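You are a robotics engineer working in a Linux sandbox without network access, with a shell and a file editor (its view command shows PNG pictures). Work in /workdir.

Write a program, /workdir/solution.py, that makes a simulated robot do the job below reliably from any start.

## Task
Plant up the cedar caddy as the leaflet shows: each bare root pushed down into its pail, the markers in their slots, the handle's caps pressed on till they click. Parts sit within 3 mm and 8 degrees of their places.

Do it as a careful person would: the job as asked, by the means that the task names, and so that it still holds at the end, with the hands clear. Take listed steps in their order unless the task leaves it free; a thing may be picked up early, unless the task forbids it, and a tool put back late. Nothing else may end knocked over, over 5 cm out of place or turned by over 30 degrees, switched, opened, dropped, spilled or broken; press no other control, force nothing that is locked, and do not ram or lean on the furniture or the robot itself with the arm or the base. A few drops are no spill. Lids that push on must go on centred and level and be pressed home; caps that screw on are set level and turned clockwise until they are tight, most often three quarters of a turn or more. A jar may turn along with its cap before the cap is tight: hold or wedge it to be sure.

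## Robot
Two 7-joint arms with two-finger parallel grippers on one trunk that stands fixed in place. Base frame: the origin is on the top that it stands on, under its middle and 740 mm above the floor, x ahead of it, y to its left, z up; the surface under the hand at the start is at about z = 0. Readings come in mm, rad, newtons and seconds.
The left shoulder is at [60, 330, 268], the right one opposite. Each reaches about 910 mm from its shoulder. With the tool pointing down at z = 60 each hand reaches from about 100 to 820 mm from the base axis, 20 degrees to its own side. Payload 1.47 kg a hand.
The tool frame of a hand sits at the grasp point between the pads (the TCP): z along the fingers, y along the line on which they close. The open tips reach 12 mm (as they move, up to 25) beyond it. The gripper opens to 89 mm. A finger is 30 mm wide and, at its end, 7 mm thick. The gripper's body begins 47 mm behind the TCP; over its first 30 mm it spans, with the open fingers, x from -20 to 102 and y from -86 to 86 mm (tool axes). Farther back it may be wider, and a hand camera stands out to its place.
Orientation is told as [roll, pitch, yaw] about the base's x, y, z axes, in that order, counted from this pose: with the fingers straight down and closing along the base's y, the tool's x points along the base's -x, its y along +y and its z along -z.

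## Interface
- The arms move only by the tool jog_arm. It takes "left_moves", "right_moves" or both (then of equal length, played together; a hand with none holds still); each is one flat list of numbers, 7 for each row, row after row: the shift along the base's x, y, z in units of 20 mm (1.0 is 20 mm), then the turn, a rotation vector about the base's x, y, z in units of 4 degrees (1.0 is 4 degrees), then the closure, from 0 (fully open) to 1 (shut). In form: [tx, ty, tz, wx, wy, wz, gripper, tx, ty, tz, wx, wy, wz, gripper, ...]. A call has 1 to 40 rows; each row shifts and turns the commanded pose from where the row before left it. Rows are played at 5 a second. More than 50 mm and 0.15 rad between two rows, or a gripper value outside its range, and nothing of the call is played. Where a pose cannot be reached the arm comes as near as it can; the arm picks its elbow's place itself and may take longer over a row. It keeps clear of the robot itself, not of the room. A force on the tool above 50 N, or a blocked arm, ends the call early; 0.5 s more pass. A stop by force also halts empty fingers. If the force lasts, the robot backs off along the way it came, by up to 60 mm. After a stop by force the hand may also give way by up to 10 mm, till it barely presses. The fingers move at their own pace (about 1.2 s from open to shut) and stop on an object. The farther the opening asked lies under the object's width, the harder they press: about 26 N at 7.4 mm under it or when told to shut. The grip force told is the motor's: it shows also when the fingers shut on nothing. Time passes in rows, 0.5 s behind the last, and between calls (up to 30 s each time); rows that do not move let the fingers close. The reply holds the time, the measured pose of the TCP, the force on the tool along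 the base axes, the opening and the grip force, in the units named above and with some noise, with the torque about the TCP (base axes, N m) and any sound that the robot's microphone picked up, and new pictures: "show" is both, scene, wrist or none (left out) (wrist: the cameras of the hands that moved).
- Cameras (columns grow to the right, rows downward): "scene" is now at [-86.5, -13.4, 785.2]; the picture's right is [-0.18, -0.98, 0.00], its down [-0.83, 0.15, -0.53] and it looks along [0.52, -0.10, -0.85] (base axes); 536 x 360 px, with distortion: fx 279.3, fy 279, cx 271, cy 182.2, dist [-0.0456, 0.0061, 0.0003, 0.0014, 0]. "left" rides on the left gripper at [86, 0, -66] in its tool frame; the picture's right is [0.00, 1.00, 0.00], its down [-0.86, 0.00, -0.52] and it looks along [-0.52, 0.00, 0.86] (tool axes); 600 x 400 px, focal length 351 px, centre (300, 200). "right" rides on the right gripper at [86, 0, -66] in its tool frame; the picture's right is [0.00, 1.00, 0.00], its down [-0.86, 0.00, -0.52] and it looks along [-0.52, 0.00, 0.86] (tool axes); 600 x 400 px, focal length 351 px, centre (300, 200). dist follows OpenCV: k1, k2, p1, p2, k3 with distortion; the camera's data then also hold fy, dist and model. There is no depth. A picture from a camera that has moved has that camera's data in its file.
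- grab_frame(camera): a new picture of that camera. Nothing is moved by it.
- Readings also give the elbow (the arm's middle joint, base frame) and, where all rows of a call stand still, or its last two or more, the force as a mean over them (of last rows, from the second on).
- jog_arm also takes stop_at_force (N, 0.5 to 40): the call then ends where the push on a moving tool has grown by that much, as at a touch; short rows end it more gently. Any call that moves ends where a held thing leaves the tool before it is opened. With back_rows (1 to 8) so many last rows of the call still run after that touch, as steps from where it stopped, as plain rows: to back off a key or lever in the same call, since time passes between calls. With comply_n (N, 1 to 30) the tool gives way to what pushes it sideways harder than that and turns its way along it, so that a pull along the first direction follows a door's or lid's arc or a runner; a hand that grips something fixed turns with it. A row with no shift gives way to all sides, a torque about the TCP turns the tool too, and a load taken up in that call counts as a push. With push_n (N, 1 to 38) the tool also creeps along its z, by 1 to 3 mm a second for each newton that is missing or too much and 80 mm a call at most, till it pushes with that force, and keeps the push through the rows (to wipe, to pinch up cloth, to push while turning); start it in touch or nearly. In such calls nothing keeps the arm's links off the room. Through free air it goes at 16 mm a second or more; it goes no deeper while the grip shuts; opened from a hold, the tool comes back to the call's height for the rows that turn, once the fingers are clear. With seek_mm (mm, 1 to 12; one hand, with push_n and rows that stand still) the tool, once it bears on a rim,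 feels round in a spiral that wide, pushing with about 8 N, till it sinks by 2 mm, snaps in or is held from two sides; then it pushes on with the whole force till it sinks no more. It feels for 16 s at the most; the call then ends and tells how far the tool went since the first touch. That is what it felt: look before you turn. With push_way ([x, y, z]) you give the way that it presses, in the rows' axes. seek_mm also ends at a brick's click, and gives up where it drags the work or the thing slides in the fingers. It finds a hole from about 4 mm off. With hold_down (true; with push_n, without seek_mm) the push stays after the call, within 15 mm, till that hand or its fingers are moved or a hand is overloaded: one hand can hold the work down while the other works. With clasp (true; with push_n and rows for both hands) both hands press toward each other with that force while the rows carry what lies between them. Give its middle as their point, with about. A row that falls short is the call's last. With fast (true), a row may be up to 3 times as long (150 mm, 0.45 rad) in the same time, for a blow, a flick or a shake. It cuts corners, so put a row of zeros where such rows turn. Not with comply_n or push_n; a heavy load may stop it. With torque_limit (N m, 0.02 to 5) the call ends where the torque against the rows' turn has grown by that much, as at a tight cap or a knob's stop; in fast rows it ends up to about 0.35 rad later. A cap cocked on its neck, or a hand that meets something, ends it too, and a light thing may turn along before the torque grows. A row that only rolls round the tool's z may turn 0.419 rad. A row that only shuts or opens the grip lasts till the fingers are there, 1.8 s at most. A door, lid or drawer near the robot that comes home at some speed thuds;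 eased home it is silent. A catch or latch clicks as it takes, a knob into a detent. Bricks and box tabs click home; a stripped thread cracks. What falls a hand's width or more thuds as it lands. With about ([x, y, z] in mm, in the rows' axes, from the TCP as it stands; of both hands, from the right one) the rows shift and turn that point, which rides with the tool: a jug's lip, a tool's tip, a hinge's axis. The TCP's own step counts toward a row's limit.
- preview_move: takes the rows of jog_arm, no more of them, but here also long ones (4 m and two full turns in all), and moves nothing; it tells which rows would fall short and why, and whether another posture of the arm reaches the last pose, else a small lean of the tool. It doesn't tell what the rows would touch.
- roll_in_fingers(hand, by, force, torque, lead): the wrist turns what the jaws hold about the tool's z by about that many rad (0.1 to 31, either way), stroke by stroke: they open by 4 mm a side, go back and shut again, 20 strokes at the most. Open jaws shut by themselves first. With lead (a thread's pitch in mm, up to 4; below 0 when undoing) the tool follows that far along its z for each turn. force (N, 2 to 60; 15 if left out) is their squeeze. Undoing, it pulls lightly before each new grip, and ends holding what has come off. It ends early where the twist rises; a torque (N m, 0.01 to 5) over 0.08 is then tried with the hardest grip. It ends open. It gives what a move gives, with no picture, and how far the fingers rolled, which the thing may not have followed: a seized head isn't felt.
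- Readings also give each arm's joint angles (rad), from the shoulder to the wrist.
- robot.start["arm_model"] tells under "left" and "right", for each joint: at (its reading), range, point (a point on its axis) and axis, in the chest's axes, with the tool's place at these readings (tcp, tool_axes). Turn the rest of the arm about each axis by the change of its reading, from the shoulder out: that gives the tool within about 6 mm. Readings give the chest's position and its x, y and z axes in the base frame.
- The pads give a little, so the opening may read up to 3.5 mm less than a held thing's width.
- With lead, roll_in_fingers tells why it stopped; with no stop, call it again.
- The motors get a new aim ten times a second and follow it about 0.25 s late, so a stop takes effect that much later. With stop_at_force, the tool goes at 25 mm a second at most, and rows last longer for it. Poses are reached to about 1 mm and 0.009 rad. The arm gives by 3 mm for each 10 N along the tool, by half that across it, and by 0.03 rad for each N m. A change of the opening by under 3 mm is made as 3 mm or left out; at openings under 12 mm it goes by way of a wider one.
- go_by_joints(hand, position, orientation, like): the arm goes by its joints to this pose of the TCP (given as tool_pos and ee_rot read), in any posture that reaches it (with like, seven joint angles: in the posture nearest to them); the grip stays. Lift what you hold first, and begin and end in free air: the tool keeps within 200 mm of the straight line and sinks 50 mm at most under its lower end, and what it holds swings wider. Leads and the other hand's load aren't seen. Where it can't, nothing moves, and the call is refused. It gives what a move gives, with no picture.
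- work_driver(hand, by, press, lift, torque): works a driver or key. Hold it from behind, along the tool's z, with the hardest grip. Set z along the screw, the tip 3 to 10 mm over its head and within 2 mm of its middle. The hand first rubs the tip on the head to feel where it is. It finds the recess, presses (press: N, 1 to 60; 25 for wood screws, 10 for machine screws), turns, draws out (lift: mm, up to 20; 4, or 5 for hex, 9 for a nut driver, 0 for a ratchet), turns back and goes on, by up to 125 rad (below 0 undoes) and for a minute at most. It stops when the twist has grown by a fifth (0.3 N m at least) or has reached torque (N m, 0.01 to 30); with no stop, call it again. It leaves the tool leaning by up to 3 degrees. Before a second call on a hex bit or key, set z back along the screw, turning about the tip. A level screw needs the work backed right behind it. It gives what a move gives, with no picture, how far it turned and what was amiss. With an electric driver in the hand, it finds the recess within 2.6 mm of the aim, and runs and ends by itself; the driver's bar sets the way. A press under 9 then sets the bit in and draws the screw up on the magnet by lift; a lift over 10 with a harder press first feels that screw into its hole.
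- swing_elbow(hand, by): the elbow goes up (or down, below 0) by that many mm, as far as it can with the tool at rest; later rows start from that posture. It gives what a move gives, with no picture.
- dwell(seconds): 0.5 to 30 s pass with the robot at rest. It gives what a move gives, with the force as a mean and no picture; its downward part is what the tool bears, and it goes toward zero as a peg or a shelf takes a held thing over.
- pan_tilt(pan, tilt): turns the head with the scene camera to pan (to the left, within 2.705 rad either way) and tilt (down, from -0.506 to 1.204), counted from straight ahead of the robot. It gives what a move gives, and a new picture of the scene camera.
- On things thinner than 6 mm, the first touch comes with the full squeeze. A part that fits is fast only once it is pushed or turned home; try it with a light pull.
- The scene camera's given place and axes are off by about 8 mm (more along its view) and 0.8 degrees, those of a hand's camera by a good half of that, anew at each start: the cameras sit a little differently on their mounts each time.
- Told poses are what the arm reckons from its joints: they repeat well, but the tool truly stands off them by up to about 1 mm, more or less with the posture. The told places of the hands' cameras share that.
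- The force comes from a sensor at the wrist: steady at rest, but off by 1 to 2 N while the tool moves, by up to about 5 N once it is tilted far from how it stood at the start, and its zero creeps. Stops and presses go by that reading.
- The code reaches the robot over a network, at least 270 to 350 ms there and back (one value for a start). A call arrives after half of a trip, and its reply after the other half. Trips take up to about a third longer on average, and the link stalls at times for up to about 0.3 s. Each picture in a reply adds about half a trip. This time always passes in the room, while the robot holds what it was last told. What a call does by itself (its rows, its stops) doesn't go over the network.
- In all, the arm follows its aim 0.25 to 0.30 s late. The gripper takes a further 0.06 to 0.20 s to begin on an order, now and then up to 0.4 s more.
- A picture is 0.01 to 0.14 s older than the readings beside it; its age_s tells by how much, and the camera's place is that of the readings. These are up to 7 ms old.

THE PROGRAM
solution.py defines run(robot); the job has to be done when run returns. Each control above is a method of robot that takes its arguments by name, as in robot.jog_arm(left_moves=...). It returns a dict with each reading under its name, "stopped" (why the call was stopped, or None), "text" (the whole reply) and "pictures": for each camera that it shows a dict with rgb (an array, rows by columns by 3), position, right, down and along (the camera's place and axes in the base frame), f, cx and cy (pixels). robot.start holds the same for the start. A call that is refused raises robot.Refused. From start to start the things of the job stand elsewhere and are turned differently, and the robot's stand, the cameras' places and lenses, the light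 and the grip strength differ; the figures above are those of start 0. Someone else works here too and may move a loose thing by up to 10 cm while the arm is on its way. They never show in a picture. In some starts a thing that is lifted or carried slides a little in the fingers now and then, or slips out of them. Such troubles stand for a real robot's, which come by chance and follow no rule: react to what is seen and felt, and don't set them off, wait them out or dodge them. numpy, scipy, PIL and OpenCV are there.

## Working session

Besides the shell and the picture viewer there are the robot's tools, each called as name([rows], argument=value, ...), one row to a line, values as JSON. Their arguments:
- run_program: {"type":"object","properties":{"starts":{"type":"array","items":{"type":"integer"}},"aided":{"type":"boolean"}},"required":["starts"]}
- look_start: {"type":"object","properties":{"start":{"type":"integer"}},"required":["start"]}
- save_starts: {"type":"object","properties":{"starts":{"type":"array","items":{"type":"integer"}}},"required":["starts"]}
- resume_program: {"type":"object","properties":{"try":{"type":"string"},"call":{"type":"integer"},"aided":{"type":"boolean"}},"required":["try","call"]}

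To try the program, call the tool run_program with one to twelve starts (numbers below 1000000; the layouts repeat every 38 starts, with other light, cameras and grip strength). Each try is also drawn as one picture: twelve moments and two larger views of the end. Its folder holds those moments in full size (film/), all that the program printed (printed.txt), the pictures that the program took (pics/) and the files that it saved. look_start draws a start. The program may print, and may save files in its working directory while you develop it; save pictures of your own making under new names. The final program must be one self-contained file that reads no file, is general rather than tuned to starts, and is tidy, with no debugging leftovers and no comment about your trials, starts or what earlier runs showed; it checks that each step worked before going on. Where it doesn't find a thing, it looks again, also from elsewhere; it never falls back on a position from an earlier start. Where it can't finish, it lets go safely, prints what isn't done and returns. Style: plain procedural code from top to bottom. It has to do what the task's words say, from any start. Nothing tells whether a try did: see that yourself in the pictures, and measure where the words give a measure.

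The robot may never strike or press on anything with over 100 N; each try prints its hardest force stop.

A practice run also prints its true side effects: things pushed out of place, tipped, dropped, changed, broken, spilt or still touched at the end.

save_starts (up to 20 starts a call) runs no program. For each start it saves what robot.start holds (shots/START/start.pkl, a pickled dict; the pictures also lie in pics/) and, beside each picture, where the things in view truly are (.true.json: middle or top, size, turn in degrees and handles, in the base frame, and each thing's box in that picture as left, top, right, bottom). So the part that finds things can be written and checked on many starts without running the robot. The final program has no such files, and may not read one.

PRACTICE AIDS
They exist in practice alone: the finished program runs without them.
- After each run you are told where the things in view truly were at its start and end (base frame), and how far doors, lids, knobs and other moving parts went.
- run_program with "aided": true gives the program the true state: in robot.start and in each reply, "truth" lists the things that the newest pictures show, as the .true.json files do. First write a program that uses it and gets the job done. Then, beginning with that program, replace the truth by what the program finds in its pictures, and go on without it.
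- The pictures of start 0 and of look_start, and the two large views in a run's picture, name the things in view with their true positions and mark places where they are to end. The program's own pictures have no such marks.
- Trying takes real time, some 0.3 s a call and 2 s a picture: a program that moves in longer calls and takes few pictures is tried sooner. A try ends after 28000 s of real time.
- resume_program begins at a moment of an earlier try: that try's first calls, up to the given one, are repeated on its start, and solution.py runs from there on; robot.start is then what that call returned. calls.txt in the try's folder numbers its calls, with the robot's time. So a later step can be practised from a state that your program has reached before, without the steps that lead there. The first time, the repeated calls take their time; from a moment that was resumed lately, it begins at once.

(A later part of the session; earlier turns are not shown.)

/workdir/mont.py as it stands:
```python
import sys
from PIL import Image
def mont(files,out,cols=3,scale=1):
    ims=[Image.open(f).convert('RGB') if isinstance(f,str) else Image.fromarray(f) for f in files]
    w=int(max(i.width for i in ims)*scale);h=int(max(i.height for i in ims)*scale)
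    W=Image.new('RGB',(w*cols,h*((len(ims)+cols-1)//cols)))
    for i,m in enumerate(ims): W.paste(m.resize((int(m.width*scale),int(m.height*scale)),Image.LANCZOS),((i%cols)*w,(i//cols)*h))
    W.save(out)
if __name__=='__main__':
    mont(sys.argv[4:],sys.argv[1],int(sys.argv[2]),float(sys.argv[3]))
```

```bash
cd /workdir && cat src/h_pails.py src/i_rosettes.py src/j_markers.py src/x_dev.py
```

```text
# ---------------------------------------------------------------- step 1: the pails

def pail_place(colour):
    return on_caddy((PAIL_X, PLACES_Y[PAILS.index(colour)], SOIL_Z))


def plan_pail(hand, pail):
    """A grip by the rim that leaves the hand room both where the pail stands and at its hole; a lying one is taken aslant."""
    seat, columns, options = pail_place(pail["colour"]), obstacles(pail["at"], pail), []
    if pail["axis"][2] < 0.7:
        for lean in (44, -44, 34, -34, 50, -50):
            grip = leaning_grip(lean, 10, 54, 66, beyond=7.5)
            options += tool_poses(hand, grip, pail["at"], pail["axis"], columns, (0, 10, -10, 20, -20))
        return first_reachable(hand, options)
    for lean in (0, 12, -12, 22, -22):
        grip = leaning_grip(lean, 18 - 0.27 * abs(lean), 54, 68, beyond=7.5, cost=abs(lean) / 10)
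        options += paired(tool_poses(hand, grip, pail["at"], pail["axis"], columns),
                          tool_poses(hand, grip, seat, UP, obstacles(seat, pail), way=UP))
    return first_reachable(hand, options)


def lower_pail(hand, grip, colour):
    """Lets the held pail down into its hole; False if it would not go in."""
    seat = pail_place(colour)
    place = first_reachable(hand, tool_poses(hand, grip, seat, UP, obstacles(seat), way=UP))
    if not place or not travel(hand, place["p"] + 60 * UP, place["R"]) or not holding(hand, 40):
        return False
    p, R = place["p"], place["R"]
    error = settle(hand, p + 38 * UP, R, grip["point"], 0.7)
    lower(hand, state["aim"][hand][0] + error - 37 * UP, R, 4)
    DEBUG(hand, "pail down", pose(hand)[0] - p, place["room"], grip["point"], grip["axis"])
    if pose(hand)[0][2] - p[2] < 9:
        let_go(hand, 68)
        return True
    play(hand, [(p + 60 * UP, R)])
    return False


def is_seated(hand, colour):
    """Only an upright pail sinks deep enough for the hole in its soil to be at its place."""
    pics = [view_from(hand, pail_place(colour) + (30, aside, 240), 180, 20) for aside in (-70, 70)]
    follow_caddy(pics)
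    hole = find_mark(pics, pail_place(colour), (4.5,), 9)
    DEBUG(hand, "seated", hole is not None and hole - pail_place(colour))
    return hole is not None and np.linalg.norm(hole[:2] - pail_place(colour)[:2]) < 3 and hole[2] < SOIL_Z + 4


def seat_pails():
    for _ in range(16):
        if not still_wanted("pail", PAILS):
            return
        pail = next_thing("pail")
        hand, pick = choose_grip(pail, plan_pail)
        if not pick or not reach_for(hand, pick, pail):
            continue
        set_gap(hand, 48)
        shift(hand, 70 * UP, step=20)
        grip, colour, lowered = pick["grip"], pail["colour"], False
        for attempt in range(3):
            if attempt or pail["axis"][2] < 0.7:
                grip = state["grips"][hand] = measure_held(hand, grip, PAIL) or grip
            if not holding(hand, 40) or angle(grip["axis"], -UP) > 30:
                break
            lowered = lower_pail(hand, grip, colour)
            if lowered:
                break
        if lowered and is_seated(hand, colour):
            forget(pail)
            state["placed"].append(dict(pail, at=pail_place(colour), axis=UP))
        elif not lowered and holding(hand, 40):
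            set_aside(hand, grip, pail, 42.5)
    raise GiveUp("the pails could not all be seated")


# ---------------------------------------------------------------- step 2: the rosettes

PLANTED_Z = 76.7


def soil_hole(colour):
    return pail_place(PAILS[ROSETTES.index(colour)])


def crown_span(rosette, closing):
    """The crown's width along a line of closing, and the middle of that width."""
    along = (rosette["leaves"] - rosette["at"]) @ closing
    low, high = min(along.min(), -14.5), max(along.max(), 14.5)
    return high - low + 1.5, rosette["at"] + closing * (low + high) / 2


def planting_poses(hand, grip, colour, without=None):
    """Poses with the root ten millimetres deep in its pail."""
    hole = soil_hole(colour)
    return tool_poses(hand, grip, hole + (CROWN - 10) * UP, UP, obstacles(hole, without), way=UP)


def plan_rosette(hand, rosette):
    """A standing crown is taken where it is narrow; a lying one aslant, so that the hand can set it upright."""
    axis, columns, options = rosette["axis"], obstacles(rosette["at"], rosette), []
    if axis[2] > 0.9:
        lines = [direction(azimuth, 90) for azimuth in range(0, 180, 10)]
        widths = np.array([crown_span(rosette, line)[0] for line in lines])
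        costs = 0.4 * (widths - widths.min()) + 1.5 * (widths - np.minimum(np.roll(widths, 1), np.roll(widths, -1))).clip(0)
        holds = [(0, 9, 0, 0), (15, 8, 0, 1), (-15, 8, 0, 1), (30, 7, 0, 3)]
    else:
        lines = [rotation(np.radians(roll) * axis) @ unit(np.cross(UP, axis)) for roll in (0, 10, -10, 20, -20)]
        costs = [0, 1, 1, 3, 3]
        holds = [(side * lean, depth, side * across, cost + 4 * (side < 0)) for side in (1, -1) for lean, depth, across, cost in
                 ((44, 7, 0, 0), (44, 5.5, 0, 1.5), (35, 6, -3, 1), (52, 7, 2, 0), (26, 5, -5, 3))]
    for lean, depth, across, cost in holds:
        places = planting_poses(hand, leaning_grip(lean, depth, 35, 46, across=across), rosette["colour"], rosette)
        for line, more in zip(lines, costs):
            width, middle = crown_span(rosette, line)
            for spare in (14, 7):
                grip = leaning_grip(lean, depth, width - 4, width + spare, across=across, cost=cost + more + 3 * (spare < 10))
                options += paired(tool_poses(hand, grip, middle, axis, columns, (0, 180), closing=line), places)
    return first_reachable(hand, options)


def grip_gently(hand):
    """Closes in small steps, and lets the leaves come to rest after each, till they press back a little."""
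    while True:
        for _ in range(6):
            before = reading(hand, "finger_gap")
            if play(hand, [], still=4) and abs(reading(hand, "finger_gap") - before) < 0.5:
                break
        gap = (1 - state["closure"][hand]) * OPEN
        if reading(hand, "finger_force") > 2.5 or gap < 24:
            return reading(hand, "finger_force") > 2.5
        set_gap(hand, gap - 3.05, still=4)


def lift_rosette(hand, rosette):
    """Straight up, unless the root lies under the edge of the stand."""
    x, y = caddy_local(rosette["at"] - CROWN * rosette["axis"])[:2] - STAND[:2]
    under = np.array(STAND[2:4]) + 6 - np.abs([x, y])
    if rosette["axis"][2] < 0.9 and under.min() > 0:
        side = under.argmin()
        shift(hand, 3 * UP + caddy_axes()[:, side] * np.sign((x, y)[side]) * (under[side] + 3), step=4)
    shift(hand, 70 * UP, step=10)


def crown_pixel(pic, colour, middle):
    """The centre of the crown's colour round where the held rosette should be."""
    rows, columns = np.nonzero(coloured(pic, colour))
    pixels = np.stack([columns, rows], 1)
    near = pixels[np.linalg.norm(pixels - project(pic, middle), axis=1) < 80]
    return near.mean(0) if len(near) else np.zeros(2)


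def insert_root(hand, grip, colour):
    """Measures the root in the hand and feeds it into the hole in the soil; False if it missed."""
    grip = measure_held(hand, dict(grip, shut=reading(hand, "finger_gap"), open=reading(hand, "finger_gap") + 9), ROOT, CROWN)
    if not grip:
        return False
    state["grips"][hand] = grip
    before = crown_pixel(in_tool(take_picture(hand), hand), colour, grip["point"])
    place = first_reachable(hand, planting_poses(hand, grip, colour))
    if not place:
        return False
    p, R, hole = place["p"], place["R"], soil_hole(colour)
    found = find_mark(side_views(hand, p + 10 * UP, R, grip, hole), hole, (4.5,), 7)
    now = crown_pixel(in_tool(take_picture(hand), hand), colour, grip["point"])
    DEBUG(hand, "hole", found is not None and found - hole, "slid", now - before, "room", place["room"], "yaw", np.degrees(reading(hand, "ee_rot")))
    if found is None or not holding(hand, 20) or np.linalg.norm(now - before) > 10:
        return False
    p, points, columns = p + found - hole, grip_points(grip) @ R.T, obstacles(hole)
    deepest = max(down for down in range(10) if down == 0 or clearance(place["p"] - down * UP + points, columns) > 1.5)
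    for across, aside in ((0, 0), (1.6, 0), (-1.6, 0), (0, 1.6), (0, -1.6)):
        top = p + 14 * UP + across * unit(R[:, 0] * (1, 1, 0)) + aside * unit(R[:, 1] * (1, 1, 0))
        error = settle(hand, top, R, grip["point"] - CROWN * grip["axis"])
        load = push_down(hand, p[2] + 3, 1.0, 1.5)
        DEBUG(hand, " poke", error, pose(hand)[0] - p, load)
        if pose(hand)[0][2] < p[2] + 5:
            load = push_down(hand, p[2] - deepest, 4.0, 1.5)
            DEBUG(hand, " in", deepest, pose(hand)[0] - p, load, state["heard"][-20:])
            let_go(hand, grip["open"])
            return True
        shift(hand, 10 * UP, step=5)
    shift(hand, 40 * UP, step=10)
    return False


def is_planted(hand, colour):
    place = soil_hole(colour) * (1, 1, 0) + PLANTED_Z * UP
    pics = [view_from(hand, place + (30, aside, 230), 180, 20) for aside in (-80, 80)]
    follow_caddy(pics)
    middle = nearest_blobs(pics, colour, place, 200)[1]
    DEBUG(hand, "planted", middle is not None and middle - place, tell(colour + " rosette"))
    return middle is not None and np.linalg.norm(middle[:2] - place[:2]) < 6 and abs(middle[2] - place[2]) < 5


def plant_rosettes():
    for _ in range(18):
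        wanted = still_wanted("rosette", ROSETTES)
        if not wanted:
            return
        rosette = min((next_thing("rosette", colour) for colour in wanted), key=lambda thing: thing["axis"][2] < 0.9)
        colour, stood = rosette["colour"], rosette["axis"][2] > 0.9
        hand, pick = choose_grip(rosette, plan_rosette)
        if not pick or (stood and rosette["axis"][2] < 0.9 and len(wanted) > 1) or not reach_for(hand, pick, rosette, 4):
            continue
        set_gap(hand, pick["grip"]["shut"] + 4, still=4)
        if not grip_gently(hand):
            DEBUG(hand, "no grip")
            let_go(hand, pick["grip"]["open"], pick["back"])
            continue
        DEBUG(hand, "gripped")
        lift_rosette(hand, rosette)
        heard = len(state["heard"])
        for _ in range(3):
            if not holding(hand, 20) or not grip_gently(hand) or insert_root(hand, state["grips"][hand], colour):
                break
        if hand in state["grips"]:
            DEBUG(hand, "lost or stuck")
            if holding(hand, 20):
                set_aside(hand, state["grips"][hand], rosette, CROWN)
            continue
        top = soil_hole(colour) * (1, 1, 0) + 85.5 * UP
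        if "snap" not in state["heard"][heard:]:
            press_on(hand, top, None, 12, 8, 1.0)
        if is_planted(hand, colour):
            forget(rosette)
            state["placed"].append(dict(rosette, at=soil_hole(colour) * (1, 1, 0) + PLANTED_Z * UP, axis=UP))
    raise GiveUp("the rosettes could not all be planted")


# ---------------------------------------------------------------- step 3: the markers

def slot_place(colour):
    return on_caddy((SLOT_X, PLACES_Y[MARKERS.index(colour)], DECK_Z))


def plan_marker(hand, marker):
    """A grip from above on the two faces of the head."""
    grip, options = leaning_grip(0, 5, 3, 20), []
    for side in (1, -1):
        held = dict(grip, side=side * np.sign(marker["axes"][:, 1] @ caddy_axes()[:, 0]))
        options += paired(tool_poses(hand, held, marker["at"], marker["axis"], obstacles(marker["at"], marker), (0,), UP, side * marker["axes"][:, 1]),
                          slot_poses(hand, held, marker["colour"], marker))
    return first_reachable(hand, options)


def slot_poses(hand, grip, colour, without=None):
    slot = slot_place(colour)
    return tool_poses(hand, grip, slot + 25 * UP, UP, obstacles(slot, without), (0,), UP, grip["side"] * caddy_axes()[:, 0])


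def insert_marker(hand, grip, colour):
    """Feeds the stem into its slot; False if it missed."""
    place = first_reachable(hand, slot_poses(hand, grip, colour))
    if not place:
        return False
    slot, R = slot_place(colour), place["R"]
    found = find_mark(side_views(hand, place["p"] + 20 * UP, R, grip, slot), slot, (2.0, 6.0), 7, caddy_axes())
    DEBUG(hand, "slot", found is not None and found - slot, place["room"])
    if not holding(hand, 1):
        return False
    p = place["p"] + (0 if found is None else (found - slot) * (1, 1, 0))
    settle(hand, p + 30 * UP, R, grip["point"] - 50 * grip["axis"], 0.5)
    short = seek(hand, p[2], 20, 12)
    DEBUG(hand, "marker in", short, pose(hand)[0] - p)
    if short < 4:
        let_go(hand, 14)
        return True
    play(hand, [(pose(hand)[0] + 45 * UP, R)], step=10)
    return False


def is_slotted(hand, colour):
    place = slot_place(colour) + 25 * UP
    pics = [view_from(hand, place + (-70, aside, 220), 180, 31) for aside in (-60, 60)]
    at, axes, clear = fit_pose(pics, MARKER, place, upright_axes(UP, caddy_axes()[:, 0]), 2, 2)
    DEBUG(hand, "slotted", at - place, axes[:, 2], clear, tell(colour + " marker"))
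    return clear > 0.45 and np.linalg.norm(at - place) < 5


def set_markers():
    for _ in range(14):
        if not still_wanted("marker", MARKERS):
            return
        marker = next_thing("marker")
        hand, pick = choose_grip(marker, plan_marker)
        if not pick or not reach_for(hand, pick, marker, 4):
            continue
        set_gap(hand, 0, still=5)
        play(hand, [(pose(hand)[0] + up * UP, pick["R"]) for up in (8, 20, 70)], step=12)
        grip, colour, inserted = pick["grip"], marker["colour"], False
        for attempt in range(3):
            if attempt or DEV_MEASURE:
                grip = state["grips"][hand] = measure_held(hand, grip, MARKER) or grip
            inserted = holding(hand, 1) and insert_marker(hand, grip, colour)
            if inserted or not holding(hand, 1):
                break
        if inserted and is_slotted(hand, colour):
            forget(marker)
            state["placed"].append(dict(marker, at=slot_place(colour) + 25 * UP, axis=UP))
        elif not inserted and holding(hand, 1):
            raise GiveUp(f"the {colour} marker does not go into its slot")
    raise GiveUp("the markers could not all be set")

import pickle,time as _time,base64,zlib
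np.set_printoptions(precision=1,suppress=True,linewidth=190)
VERBOSE=open('debug.txt','w')
def V(*a): return np.array(a,float)
def fmt(a):
    if isinstance(a,(float,np.floating)): return f'{a:.2f}'
    if isinstance(a,np.ndarray): return np.array2string(a,precision=2 if np.abs(a).max()<=1.001 else 1).replace('  ',' ')
    if isinstance(a,(tuple,list)): return '('+' '.join(map(fmt,a))+')'
    return str(a)
def DEBUG(h,*a):
    r=state['reply']
    print(f"#{CALLS[0]} t{r['time']:.0f}",h[0],*map(fmt,a),'| F',fmt(force(h)),'gap',r[h+'_finger_gap'],r[h+'_finger_force'],r.get('heard',''),(r['stopped'] or '')[:50],file=VERBOSE,flush=True)
DEV_MEASURE=False
CALLS=[0]; PICS=[]
class Counted:
    def __init__(s,r): s.r=r; s.start=r.start; s.Refused=r.Refused
    def __getattr__(s,n):
        def f(**k):
            CALLS[0]+=1; r=getattr(s.r,n)(**k)
            if n=='jog_arm' and r['stopped'] and 'stop_at_force' not in k and 'push_n' not in k: print(f'#{CALLS[0]} STOP',r['stopped'][:90],file=VERBOSE,flush=True)
            if 'thud' in str(r.get('heard','')): print(f'#{CALLS[0]} THUD',file=VERBOSE,flush=True)
            if n=='grab_frame' and 'truth' in r: state['truth']=r['truth']
            return r
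        return f
_take=take_picture
def take_picture(hand):
    pic=_take(hand); PICS.append(dict(pic,rgb=pic['rgb'].astype('u1'),call=CALLS[0],poses={h:pose(h) for h in HANDS},truth=state.get('truth'))); return pic
def tell(name):
    T=state.get('truth') or []; T=T['things'] if isinstance(T,dict) else T
    return [(t['name'],t['centre'],t['tilt']) for t in T if name in t['name']]
def strip(t): return {k:v for k,v in t.items() if k not in('pic','pics')}
def checkpoint(name):
    s={k:state[k] for k in('caddy','fix','grey','not_there')}; s.update({k:[strip(t) for t in state[k]] for k in('things','placed')})
    pickle.dump(s,open(f'cp_{name}.pkl','wb')); print(f'#{CALLS[0]} checkpoint',name,file=VERBOSE,flush=True)
def dev_run(robot,stages,restore=None,first=0):
    t0=_time.time(); begin(Counted(robot)); CALLS[0]=first; done=[]
    if restore: state.update(pickle.loads(zlib.decompress(base64.b64decode(restore))),views=[])
    try:
        for st in stages:
            st(); checkpoint(st.__name__); done.append(st.__name__)
    except Exception as e:
        if not isinstance(e,GiveUp):
            import traceback; traceback.print_exc(); traceback.print_exc(file=VERBOSE)
        print('GIVEUP',e); print('GIVEUP',e,file=VERBOSE)
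    except GiveUp as e: print('GIVEUP',e); print('GIVEUP',e,file=VERBOSE)
    finally:
        VERBOSE.flush()
        for p in PICS: p['rgb']=cv2.imencode('.png',p['rgb'])[1]; p['free']=cv2.imencode('.png',p['free'])[1]
        pickle.dump(dict(pics=PICS,fix=state['fix'],grey=state['grey'],caddy=state.get('caddy')),open('pics.pkl','wb'))
    print('done',done[-1:],CALLS[0],'calls',len(PICS),'pics',round(_time.time()-t0),'s')
```

```bash
cd /workdir && cat src/k_bar.py src/l_caps.py dev.py
```

```text
# ---------------------------------------------------------------- step 4: the handle bar

BAR_Z = 140.0


def bar_axes(outward, up):
    return upright_axes(up, np.cross(up, outward))


def measure_bar(hand, bar):
    """Finds both holes closely and then how the bar is rolled; follows it if it has been moved. False if it is not there."""
    for _ in range(3):
        pics = [close_view(hand, end, further, aside) for end in bar["ends"] for further, aside in ((0, 0.3), (70, -0.3))]
        ends = [find_mark(pics, end, (4.5,), 18) for end in bar["ends"]]
        if all(end is not None for end in ends) and abs(np.linalg.norm(ends[0] - ends[1]) - 300) < 5:
            outward = unit(ends[0] - ends[1])
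            level = unit(np.cross(np.cross(outward, UP), outward))
            ups = [rotation(np.radians(roll) * outward) @ level for roll in (0, 18, -18)]
            _, axes, clear = max((fit_pose(pics, BAR, ends[0] - 7 * up, bar_axes(outward, up), 0.5, np.array([6, 0.15, 0.15]), 8, 80) for up in ups),
                                 key=lambda fit: fit[2])
            bar.update(ends=np.array(ends), at=np.mean(ends, 0), axis=axes[:, 2], clear=clear)
            add_neighbours(pics, bar, 200)
            return True
        seen = sight_bar(pics)
        if not seen:
            break
        bar.update(seen)
    return False


def peg_places(side):
    """The tops of both pegs, first the one at that side."""
    return on_caddy(PEG_TOPS[::side])


def plan_bar(hand, bar):
    """A grip near one end, with the hand's camera over the hole there."""
    options = []
    for end, far in (bar["ends"], bar["ends"][::-1]):
        axes = bar_axes(unit(end - far), bar["axis"])
        side = 1 if axes[:, 0] @ caddy_axes()[:, 1] > 0 else -1
        pegs = peg_places(side)
        for along, depth, wide in [(along, depth, wide) for along in (60, 75, 100, 130) for depth in (3.5, 1) for wide in (40, 32)]:
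            grip = dict(leaning_grip(0, depth, 22, wide, across=along, cost=(along - 60) / 8 + (3.5 - depth) + (40 - wide) / 4),
                        side=side, rest={"kind": "bar", "at": end - 7 * axes[:, 2], "axes": axes})
            options += paired(tool_poses(hand, grip, grip["rest"]["at"], bar["axis"], obstacles(end - along * axes[:, 0], bar), (0,), None, -axes[:, 1]),
                              tool_poses(hand, grip, pegs[0] - 19 * UP, UP, obstacles(pegs[0], bar), (0,), UP, np.cross(pegs[0] - pegs[1], UP)))
    return first_reachable(hand, options, alike=25)


def bar_in_hand(hand, at, axes):
    """The nearer hole's middle and the bar's axes, in the tool's axes."""
    play(hand, [], still=2)
    pics = [in_tool(take_picture(hand), hand)]
    fits = [fit_pose(pics, BAR, at, tilted(axes, (0, pitch, 0)), np.array([2.5 * (at[0] < 80), 0.4, 1.5]), np.array([0, 2, 0.3])) for pitch in (0, 6, -6)]
    fit = max(fits, key=lambda fit: fit[2])
    DEBUG(hand, "bar in hand", fit[0], np.degrees(rotvec(axes.T @ fit[1])), [fit[2] for fit in fits])
    return fit[:2] if fit[2] > 0.4 else (at, axes)


def bar_pose(held, ends):
    """The tool's pose that has the middles of both holes at these places."""
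    outward = unit(ends[0] - ends[1])
    R = bar_axes(outward, unit(np.cross(np.cross(outward, UP), outward))) @ held[1].T
    return ends[0] - R @ held[0], R


def sink_bar(hand, held, ends, lowest, most):
    """Lowers the ends step by step to these heights while each gives way to its peg; False if one stays blocked."""
    def loads():
        p, R = pose(hand)
        return force(hand), reading(hand, "ft_torque") - np.cross(R @ held[0] / 1000, force(hand))

    play(hand, [bar_pose(held, ends)], step=8, still=3)
    zero, waited = loads(), 0
    while waited < 5 and holding(hand, 15):
        total, moment = np.subtract(loads(), zero)
        far = np.cross(unit(ends[0] - ends[1]), moment) / 0.3
        load = np.array([total - far, far])
        high, free = ends[:, 2] > lowest, load[:, 2] < most
        if not high.any() and free.all():
            return True
        ends[:, :2] += np.clip(load[:, :2] * [[0.3], [1.0]], -0.6, 0.6)
        ends[:, 2] -= high * free * (1.0 if free.all() or lowest[0] > BAR_Z + 10 else 0.0)
        waited = 0 if (high & free).any() and (free.all() or lowest[0] > BAR_Z + 10) else waited + 1
        play(hand, [bar_pose(held, ends)], still=3)
    DEBUG(hand, " blocked", ends[:, 2], load)
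    return False


def thread_bar(hand, grip, held):
    """Puts the nearer hole on its peg, then the farther one, and lets the bar down; False if it would not go."""
    pegs = peg_places(grip["side"])
    p, R = bar_pose(held, pegs + 7 * UP)
    pics = side_views(hand, p + (held[0][0] - 45) * R[:, 0], R, grip, pegs[0])
    top, _, clear = fit_shape(pics[:2], PEG, pegs[0], UP, 2, 0.01)
    DEBUG(hand, "peg", top - pegs[0], clear)
    above = pegs + (top - pegs[0]) * (clear > 0.4) * (1, 1, 0) + [[0, 0, 11], [0, 0, 20]]
    along, across = unit(pegs[0] - pegs[1]), caddy_axes()[:, 0]
    for x, y in ((0, 0), (2.3, 0), (-2.3, 0), (0, 2.3), (0, -2.3), (2.3, 2.3), (-2.3, -2.3), (2.3, -2.3), (-2.3, 2.3)):
        ends = above + x * across + y * along
        settle(hand, *bar_pose(held, ends), held[0], 0.5)
        ends += state["aim"][hand][0] - bar_pose(held, ends)[0]
        if sink_bar(hand, held, ends, pegs[:, 2] + (1, 12), (2.5, 0.6)):
            break
        shift(hand, 8 * UP, step=4)
    else:
        return False
    DEBUG(hand, "near end in", x, y, ends - pegs)
    start = ends.copy()
    for x in (0, 2.5, -2.5, 5, -5, 7.5, -7.5):
        ends = start + np.outer((0, x), across)
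        if sink_bar(hand, held, ends, pegs[:, 2] + (1, -1), (2.5, 0.6)):
            break
        play(hand, [bar_pose(held, np.c_[ends[:, :2], start[:, 2]])], still=1)
    else:
        return False
    DEBUG(hand, "far end in", x, ends - pegs)
    sink_bar(hand, held, ends, np.full(2, BAR_Z - 3), (5.0, 0.9))
    DEBUG(hand, "bar down", ends - pegs, pose(hand)[0] + pose(hand)[1] @ held[0] - pegs[0])
    return (pose(hand)[0] + pose(hand)[1] @ held[0])[2] < BAR_Z + 6


def bar_heights(hand):
    """How far each end of the bar lies above its seat; None where it is not on its peg."""
    heights = []
    for side in (1, -1):
        peg, far = peg_places(side)
        pics = [view_from(hand, peg + (further, aside - 20 * side, 170), 180, 22) for further, aside in ((-30, 50), (70, -50))]
        fits = [fit_pose(pics, BAR_ON_PEG, peg * (1, 1, 0) + z * UP, bar_axes(unit(peg - far), UP), 1.5, 0.5) for z in (BAR_Z, BAR_Z + 5)]
        at, _, clear = max(fits, key=lambda fit: fit[2])
        DEBUG(hand, "bar end", at - peg, clear, tell("handle bar"))
        heights.append(at[2] - BAR_Z if clear > 0.45 and np.linalg.norm(at[:2] - peg[:2]) < 6 else None)
    return heights


def fit_handle():
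    for _ in range(6):
        bar = next_thing("bar")
        hand, pick = choose_grip(bar, plan_bar)
        if not pick or not reach_for(hand, pick, pick["grip"]["rest"], 4):
            continue
        set_gap(hand, 0, still=6)
        play(hand, [(pose(hand)[0] + up * UP, pick["R"]) for up in (5, 20, 80)], step=12)
        grip, down = pick["grip"], False
        held = grip["point"], np.diag([1.0, -1.0, -1.0])
        for _ in range(3):
            if down or not travel(hand, *bar_pose(held, peg_places(grip["side"]) + 60 * UP)) or not holding(hand, 15):
                break
            held = bar_in_hand(hand, *held)
            down = thread_bar(hand, grip, held) and angle(bar_in_hand(hand, *held)[1][:, 0], held[1][:, 0]) < 2.5
            if not down:
                state["aim"][hand] = pose(hand)
                shift(hand, 45 * UP, step=5)
        if down:
            let_go(hand, 40)
            if all(height is not None and height < 6 for height in bar_heights(hand)):
                forget(bar)
                state["placed"].append(dict(bar, at=on_caddy((PAIL_X, 0, BAR_Z)), ends=peg_places(1) - 12 * UP, axis=UP))
                return
        elif holding(hand, 15):
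            break
    raise GiveUp("the handle bar does not go on its pegs")


# ---------------------------------------------------------------- step 5: the caps

def plan_cap(hand, cap):
    """A standing cap is taken from above where the arm can; else, and where it lies, with the corner of the pads."""
    tilt, columns, options = angle(cap["axis"], UP), obstacles(cap["at"], cap), []
    turns = range(0, 360, 15) if abs(cap["axis"][2]) > 0.8 else (0, 10, -10, 20, -20)
    if tilt < 40:
        for lean in (0, 12, -12):
            for wide in (40, 31):
                grip = leaning_grip(lean, 7.5 - 0.25 * abs(lean), 22, wide, cost=abs(lean) / 6 + (40 - wide) / 4)
                options += tool_poses(hand, grip, cap["at"], cap["axis"], columns, turns)
    for lean in (25, 38, 50) if tilt < 40 else (tilt - 45, tilt - 35, tilt - 53):
        for side, depth, across, wide in [(side, *hold, wide) for side in (1, -1) for hold in ((6.4, 9.6), (5, 6)) for wide in (38, 30)]:
            toward = side if tilt < 40 else -side
            grip = leaning_grip(side * lean, depth, 22, wide, 2, toward * across, 12 * (tilt < 40) + (38 - wide) / 4)
            options += tool_poses(hand, grip, cap["at"], cap["axis"], columns, turns)
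    return first_reachable(hand, options, 20)


def set_cap(hand, grip, side):
    """Feeds the held cap onto a peg till it holds there; False if it missed."""
    peg, far = peg_places(side)
    place = first_reachable(hand, tool_poses(hand, grip, peg + 2 * UP, UP, obstacles(peg), way=UP))
    if not place:
        return False
    p, R = place["p"] - 2 * UP, place["R"]
    pics = side_views(hand, p + 10 * UP, R, grip, peg)
    at, _, clear = fit_pose(pics, BAR_ON_PEG, peg - 19 * UP, bar_axes(unit(peg - far), UP), 2, 0.3)
    DEBUG(hand, "peg", at + 19 * UP - peg, clear, place["room"])
    if not holding(hand, 15):
        return False
    state["pegs"][side] = peg = peg + (at - peg) * (1, 1, 0) * (clear > 0.4)
    p = peg - R @ grip["point"]
    settle(hand, p + 16 * UP, R, grip["point"] - 11 * grip["axis"], 0.5)
    short = seek(hand, p[2], 7, 8)
    DEBUG(hand, "cap on", short, pose(hand)[0] - p, state["heard"][-20:])
    if short < 7:
        let_go(hand, 36)
        return True
    play(hand, [(pose(hand)[0] + 40 * UP, R)], step=10)
    return False


def cap_height(hand, side):
    """How far the cap stands above its seat on a peg; None if there is none."""
    peg = state["pegs"][side]
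    pics = [view_from(hand, peg + (further, aside, 170), 180, 22) for further, aside in ((-20, 70), (70, -70))]
    at, _, clear = fit_shape(pics, CAP, peg + 2 * UP, UP, 2.5, 0.01)
    DEBUG(hand, "cap height", at - peg, clear, tell("wooden cap"))
    return at[2] - peg[2] if clear > 0.5 and np.linalg.norm(at[:2] - peg[:2]) < 6 else None


def press_caps():
    state["pegs"], bare = {}, [1, -1]
    for _ in range(12):
        if not bare:
            return
        cap = next_thing("cap")
        hand, pick = choose_grip(cap, plan_cap)
        if not pick or not reach_for(hand, pick, cap, 4):
            continue
        set_gap(hand, 0, still=6)
        play(hand, [(pose(hand)[0] + far * pick["back"], pick["R"]) for far in (5, 20, 70)], step=15)
        grip, heard, on = pick["grip"], len(state["heard"]), False
        side = max(bare) if hand == "left" else min(bare)
        for attempt in range(3):
            if attempt:
                grip = state["grips"][hand] = measure_held(hand, grip, CAP) or grip
            if on or not holding(hand, 15) or angle(grip["axis"], -UP) > 20:
                break
            on = set_cap(hand, grip, side)
            if on:
                break
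        if on:
            for _ in range(3):
                if "snap" not in state["heard"][heard:]:
                    press_on(hand, state["pegs"][side] + 11 * UP, None, 9, 42, 1.0)
            height = cap_height(hand, side)
            if height is not None and height > 3 and "snap" not in state["heard"][heard:]:
                raise GiveUp("a cap does not click home")
            if height is not None:
                forget(cap)
                bare.remove(side)
                state["placed"].append(dict(cap, at=state["pegs"][side], axis=UP))
        elif holding(hand, 15):
            left = max(angle(grip["axis"], -UP) - 50, 0)
            tilt = left if left < 26 else 90
            set_aside(hand, grip, cap, 11 * (np.cos(np.radians(tilt)) + np.sin(np.radians(tilt))), tilt)
    raise GiveUp("the caps could not both be pressed on")
import glob,pickle,time,os,sys
from mont import mont
SRC=''.join(open(f).read() for f in sorted(glob.glob('/workdir/src/[a-w]_*.py')))
exec(compile(SRC,'lib','exec'))
np.set_printoptions(precision=2,suppress=True,linewidth=170)
def V(*a): return np.array(a,float)
RUNS=sorted(os.path.basename(os.path.dirname(f)) for f in glob.glob('/workdir/runs/01[89]_*/log.pkl'))
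def load(run,cal=True):
    L=pickle.load(open(f'/workdir/runs/{run}/log.pkl','rb')); P=[]
    for p in L['pics']:
        q=prepare(p['hand'],p,p['gap']); q['tag']=p['tag']; q['tool']=p['tool']; q['other']=V(230,600 if p['hand']=='right' else -600,390); P.append(q)
    state['fix']={h:np.zeros(7) for h in HANDS}; state['grey']={}; state['things']=[]
    if cal: state.update(pickle.load(open(f'/workdir/runs/{run}/cal.pkl','rb')))
    if cal:
        for h in HANDS: learn_grey(h,[p for p in P if p['hand']==h and p['tag']=='calib'])
    return P,L['things']
def u8(a): return np.clip(a,0,255).astype('u1')
def loadrun(run):
    L=pickle.load(open(f'/workdir/runs/{run}/pics.pkl','rb')); state.update(fix=L['fix'],grey=L['grey'],caddy=L['caddy'],things=[],placed=[],not_there=[])
    for p in L['pics']: p['rgb']=cv2.imdecode(p['rgb'],1).astype('f4'); p['free']=cv2.imdecode(p['free'],0)
    return L['pics']
def at_call(P,n): return [p for p in P if p['call']<=n][-1]
def truths(p,name=''):
    T=p['truth'] or []; T=T['things'] if isinstance(T,dict) else T
    return [t for t in T if name in t['name']]
def sheet(ims,out='pics/a.png',cols=4):
    ims=[u8(i) for i in ims]; ims+=[np.zeros_like(ims[0])]*(-len(ims)%cols)
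    cv2.imwrite(out,np.vstack([np.hstack(ims[i:i+cols]) for i in range(0,len(ims),cols)])[...,::-1])
def crop(p,c,half=55,size=220):
    px=project(p,V(*c)); at,ax,f=camera(p); d=(V(*c)-at)@ax[:,2]; s=size/(2*half*f/d)
    M=np.array([[s,0,size/2-s*px[0]],[0,s,size/2-s*px[1]]]); return cv2.warpAffine(u8(p['rgb']),M,(size,size),flags=cv2.INTER_CUBIC),M
def draw(p,shape,at,axis,half,size=200,c=None):
    im,M=crop(p,at if c is None else c,half,size); A=swing(UP,axis); pts,_=outline(p,shape,at,A); px=project(p,at+pts@A.T)@M[:,:2].T+M[:,2]
    for x,y in px: cv2.circle(im,(int(round(x)),int(round(y))),0,(255,0,255),-1)
    return im
def tooled(p,h=None):
    q,R=p['poses'][h or p['hand']]; return dict(p,at=(p['at']-q)@R,axes=R.T@p['axes'])
def DEBUG(*a): pass
```

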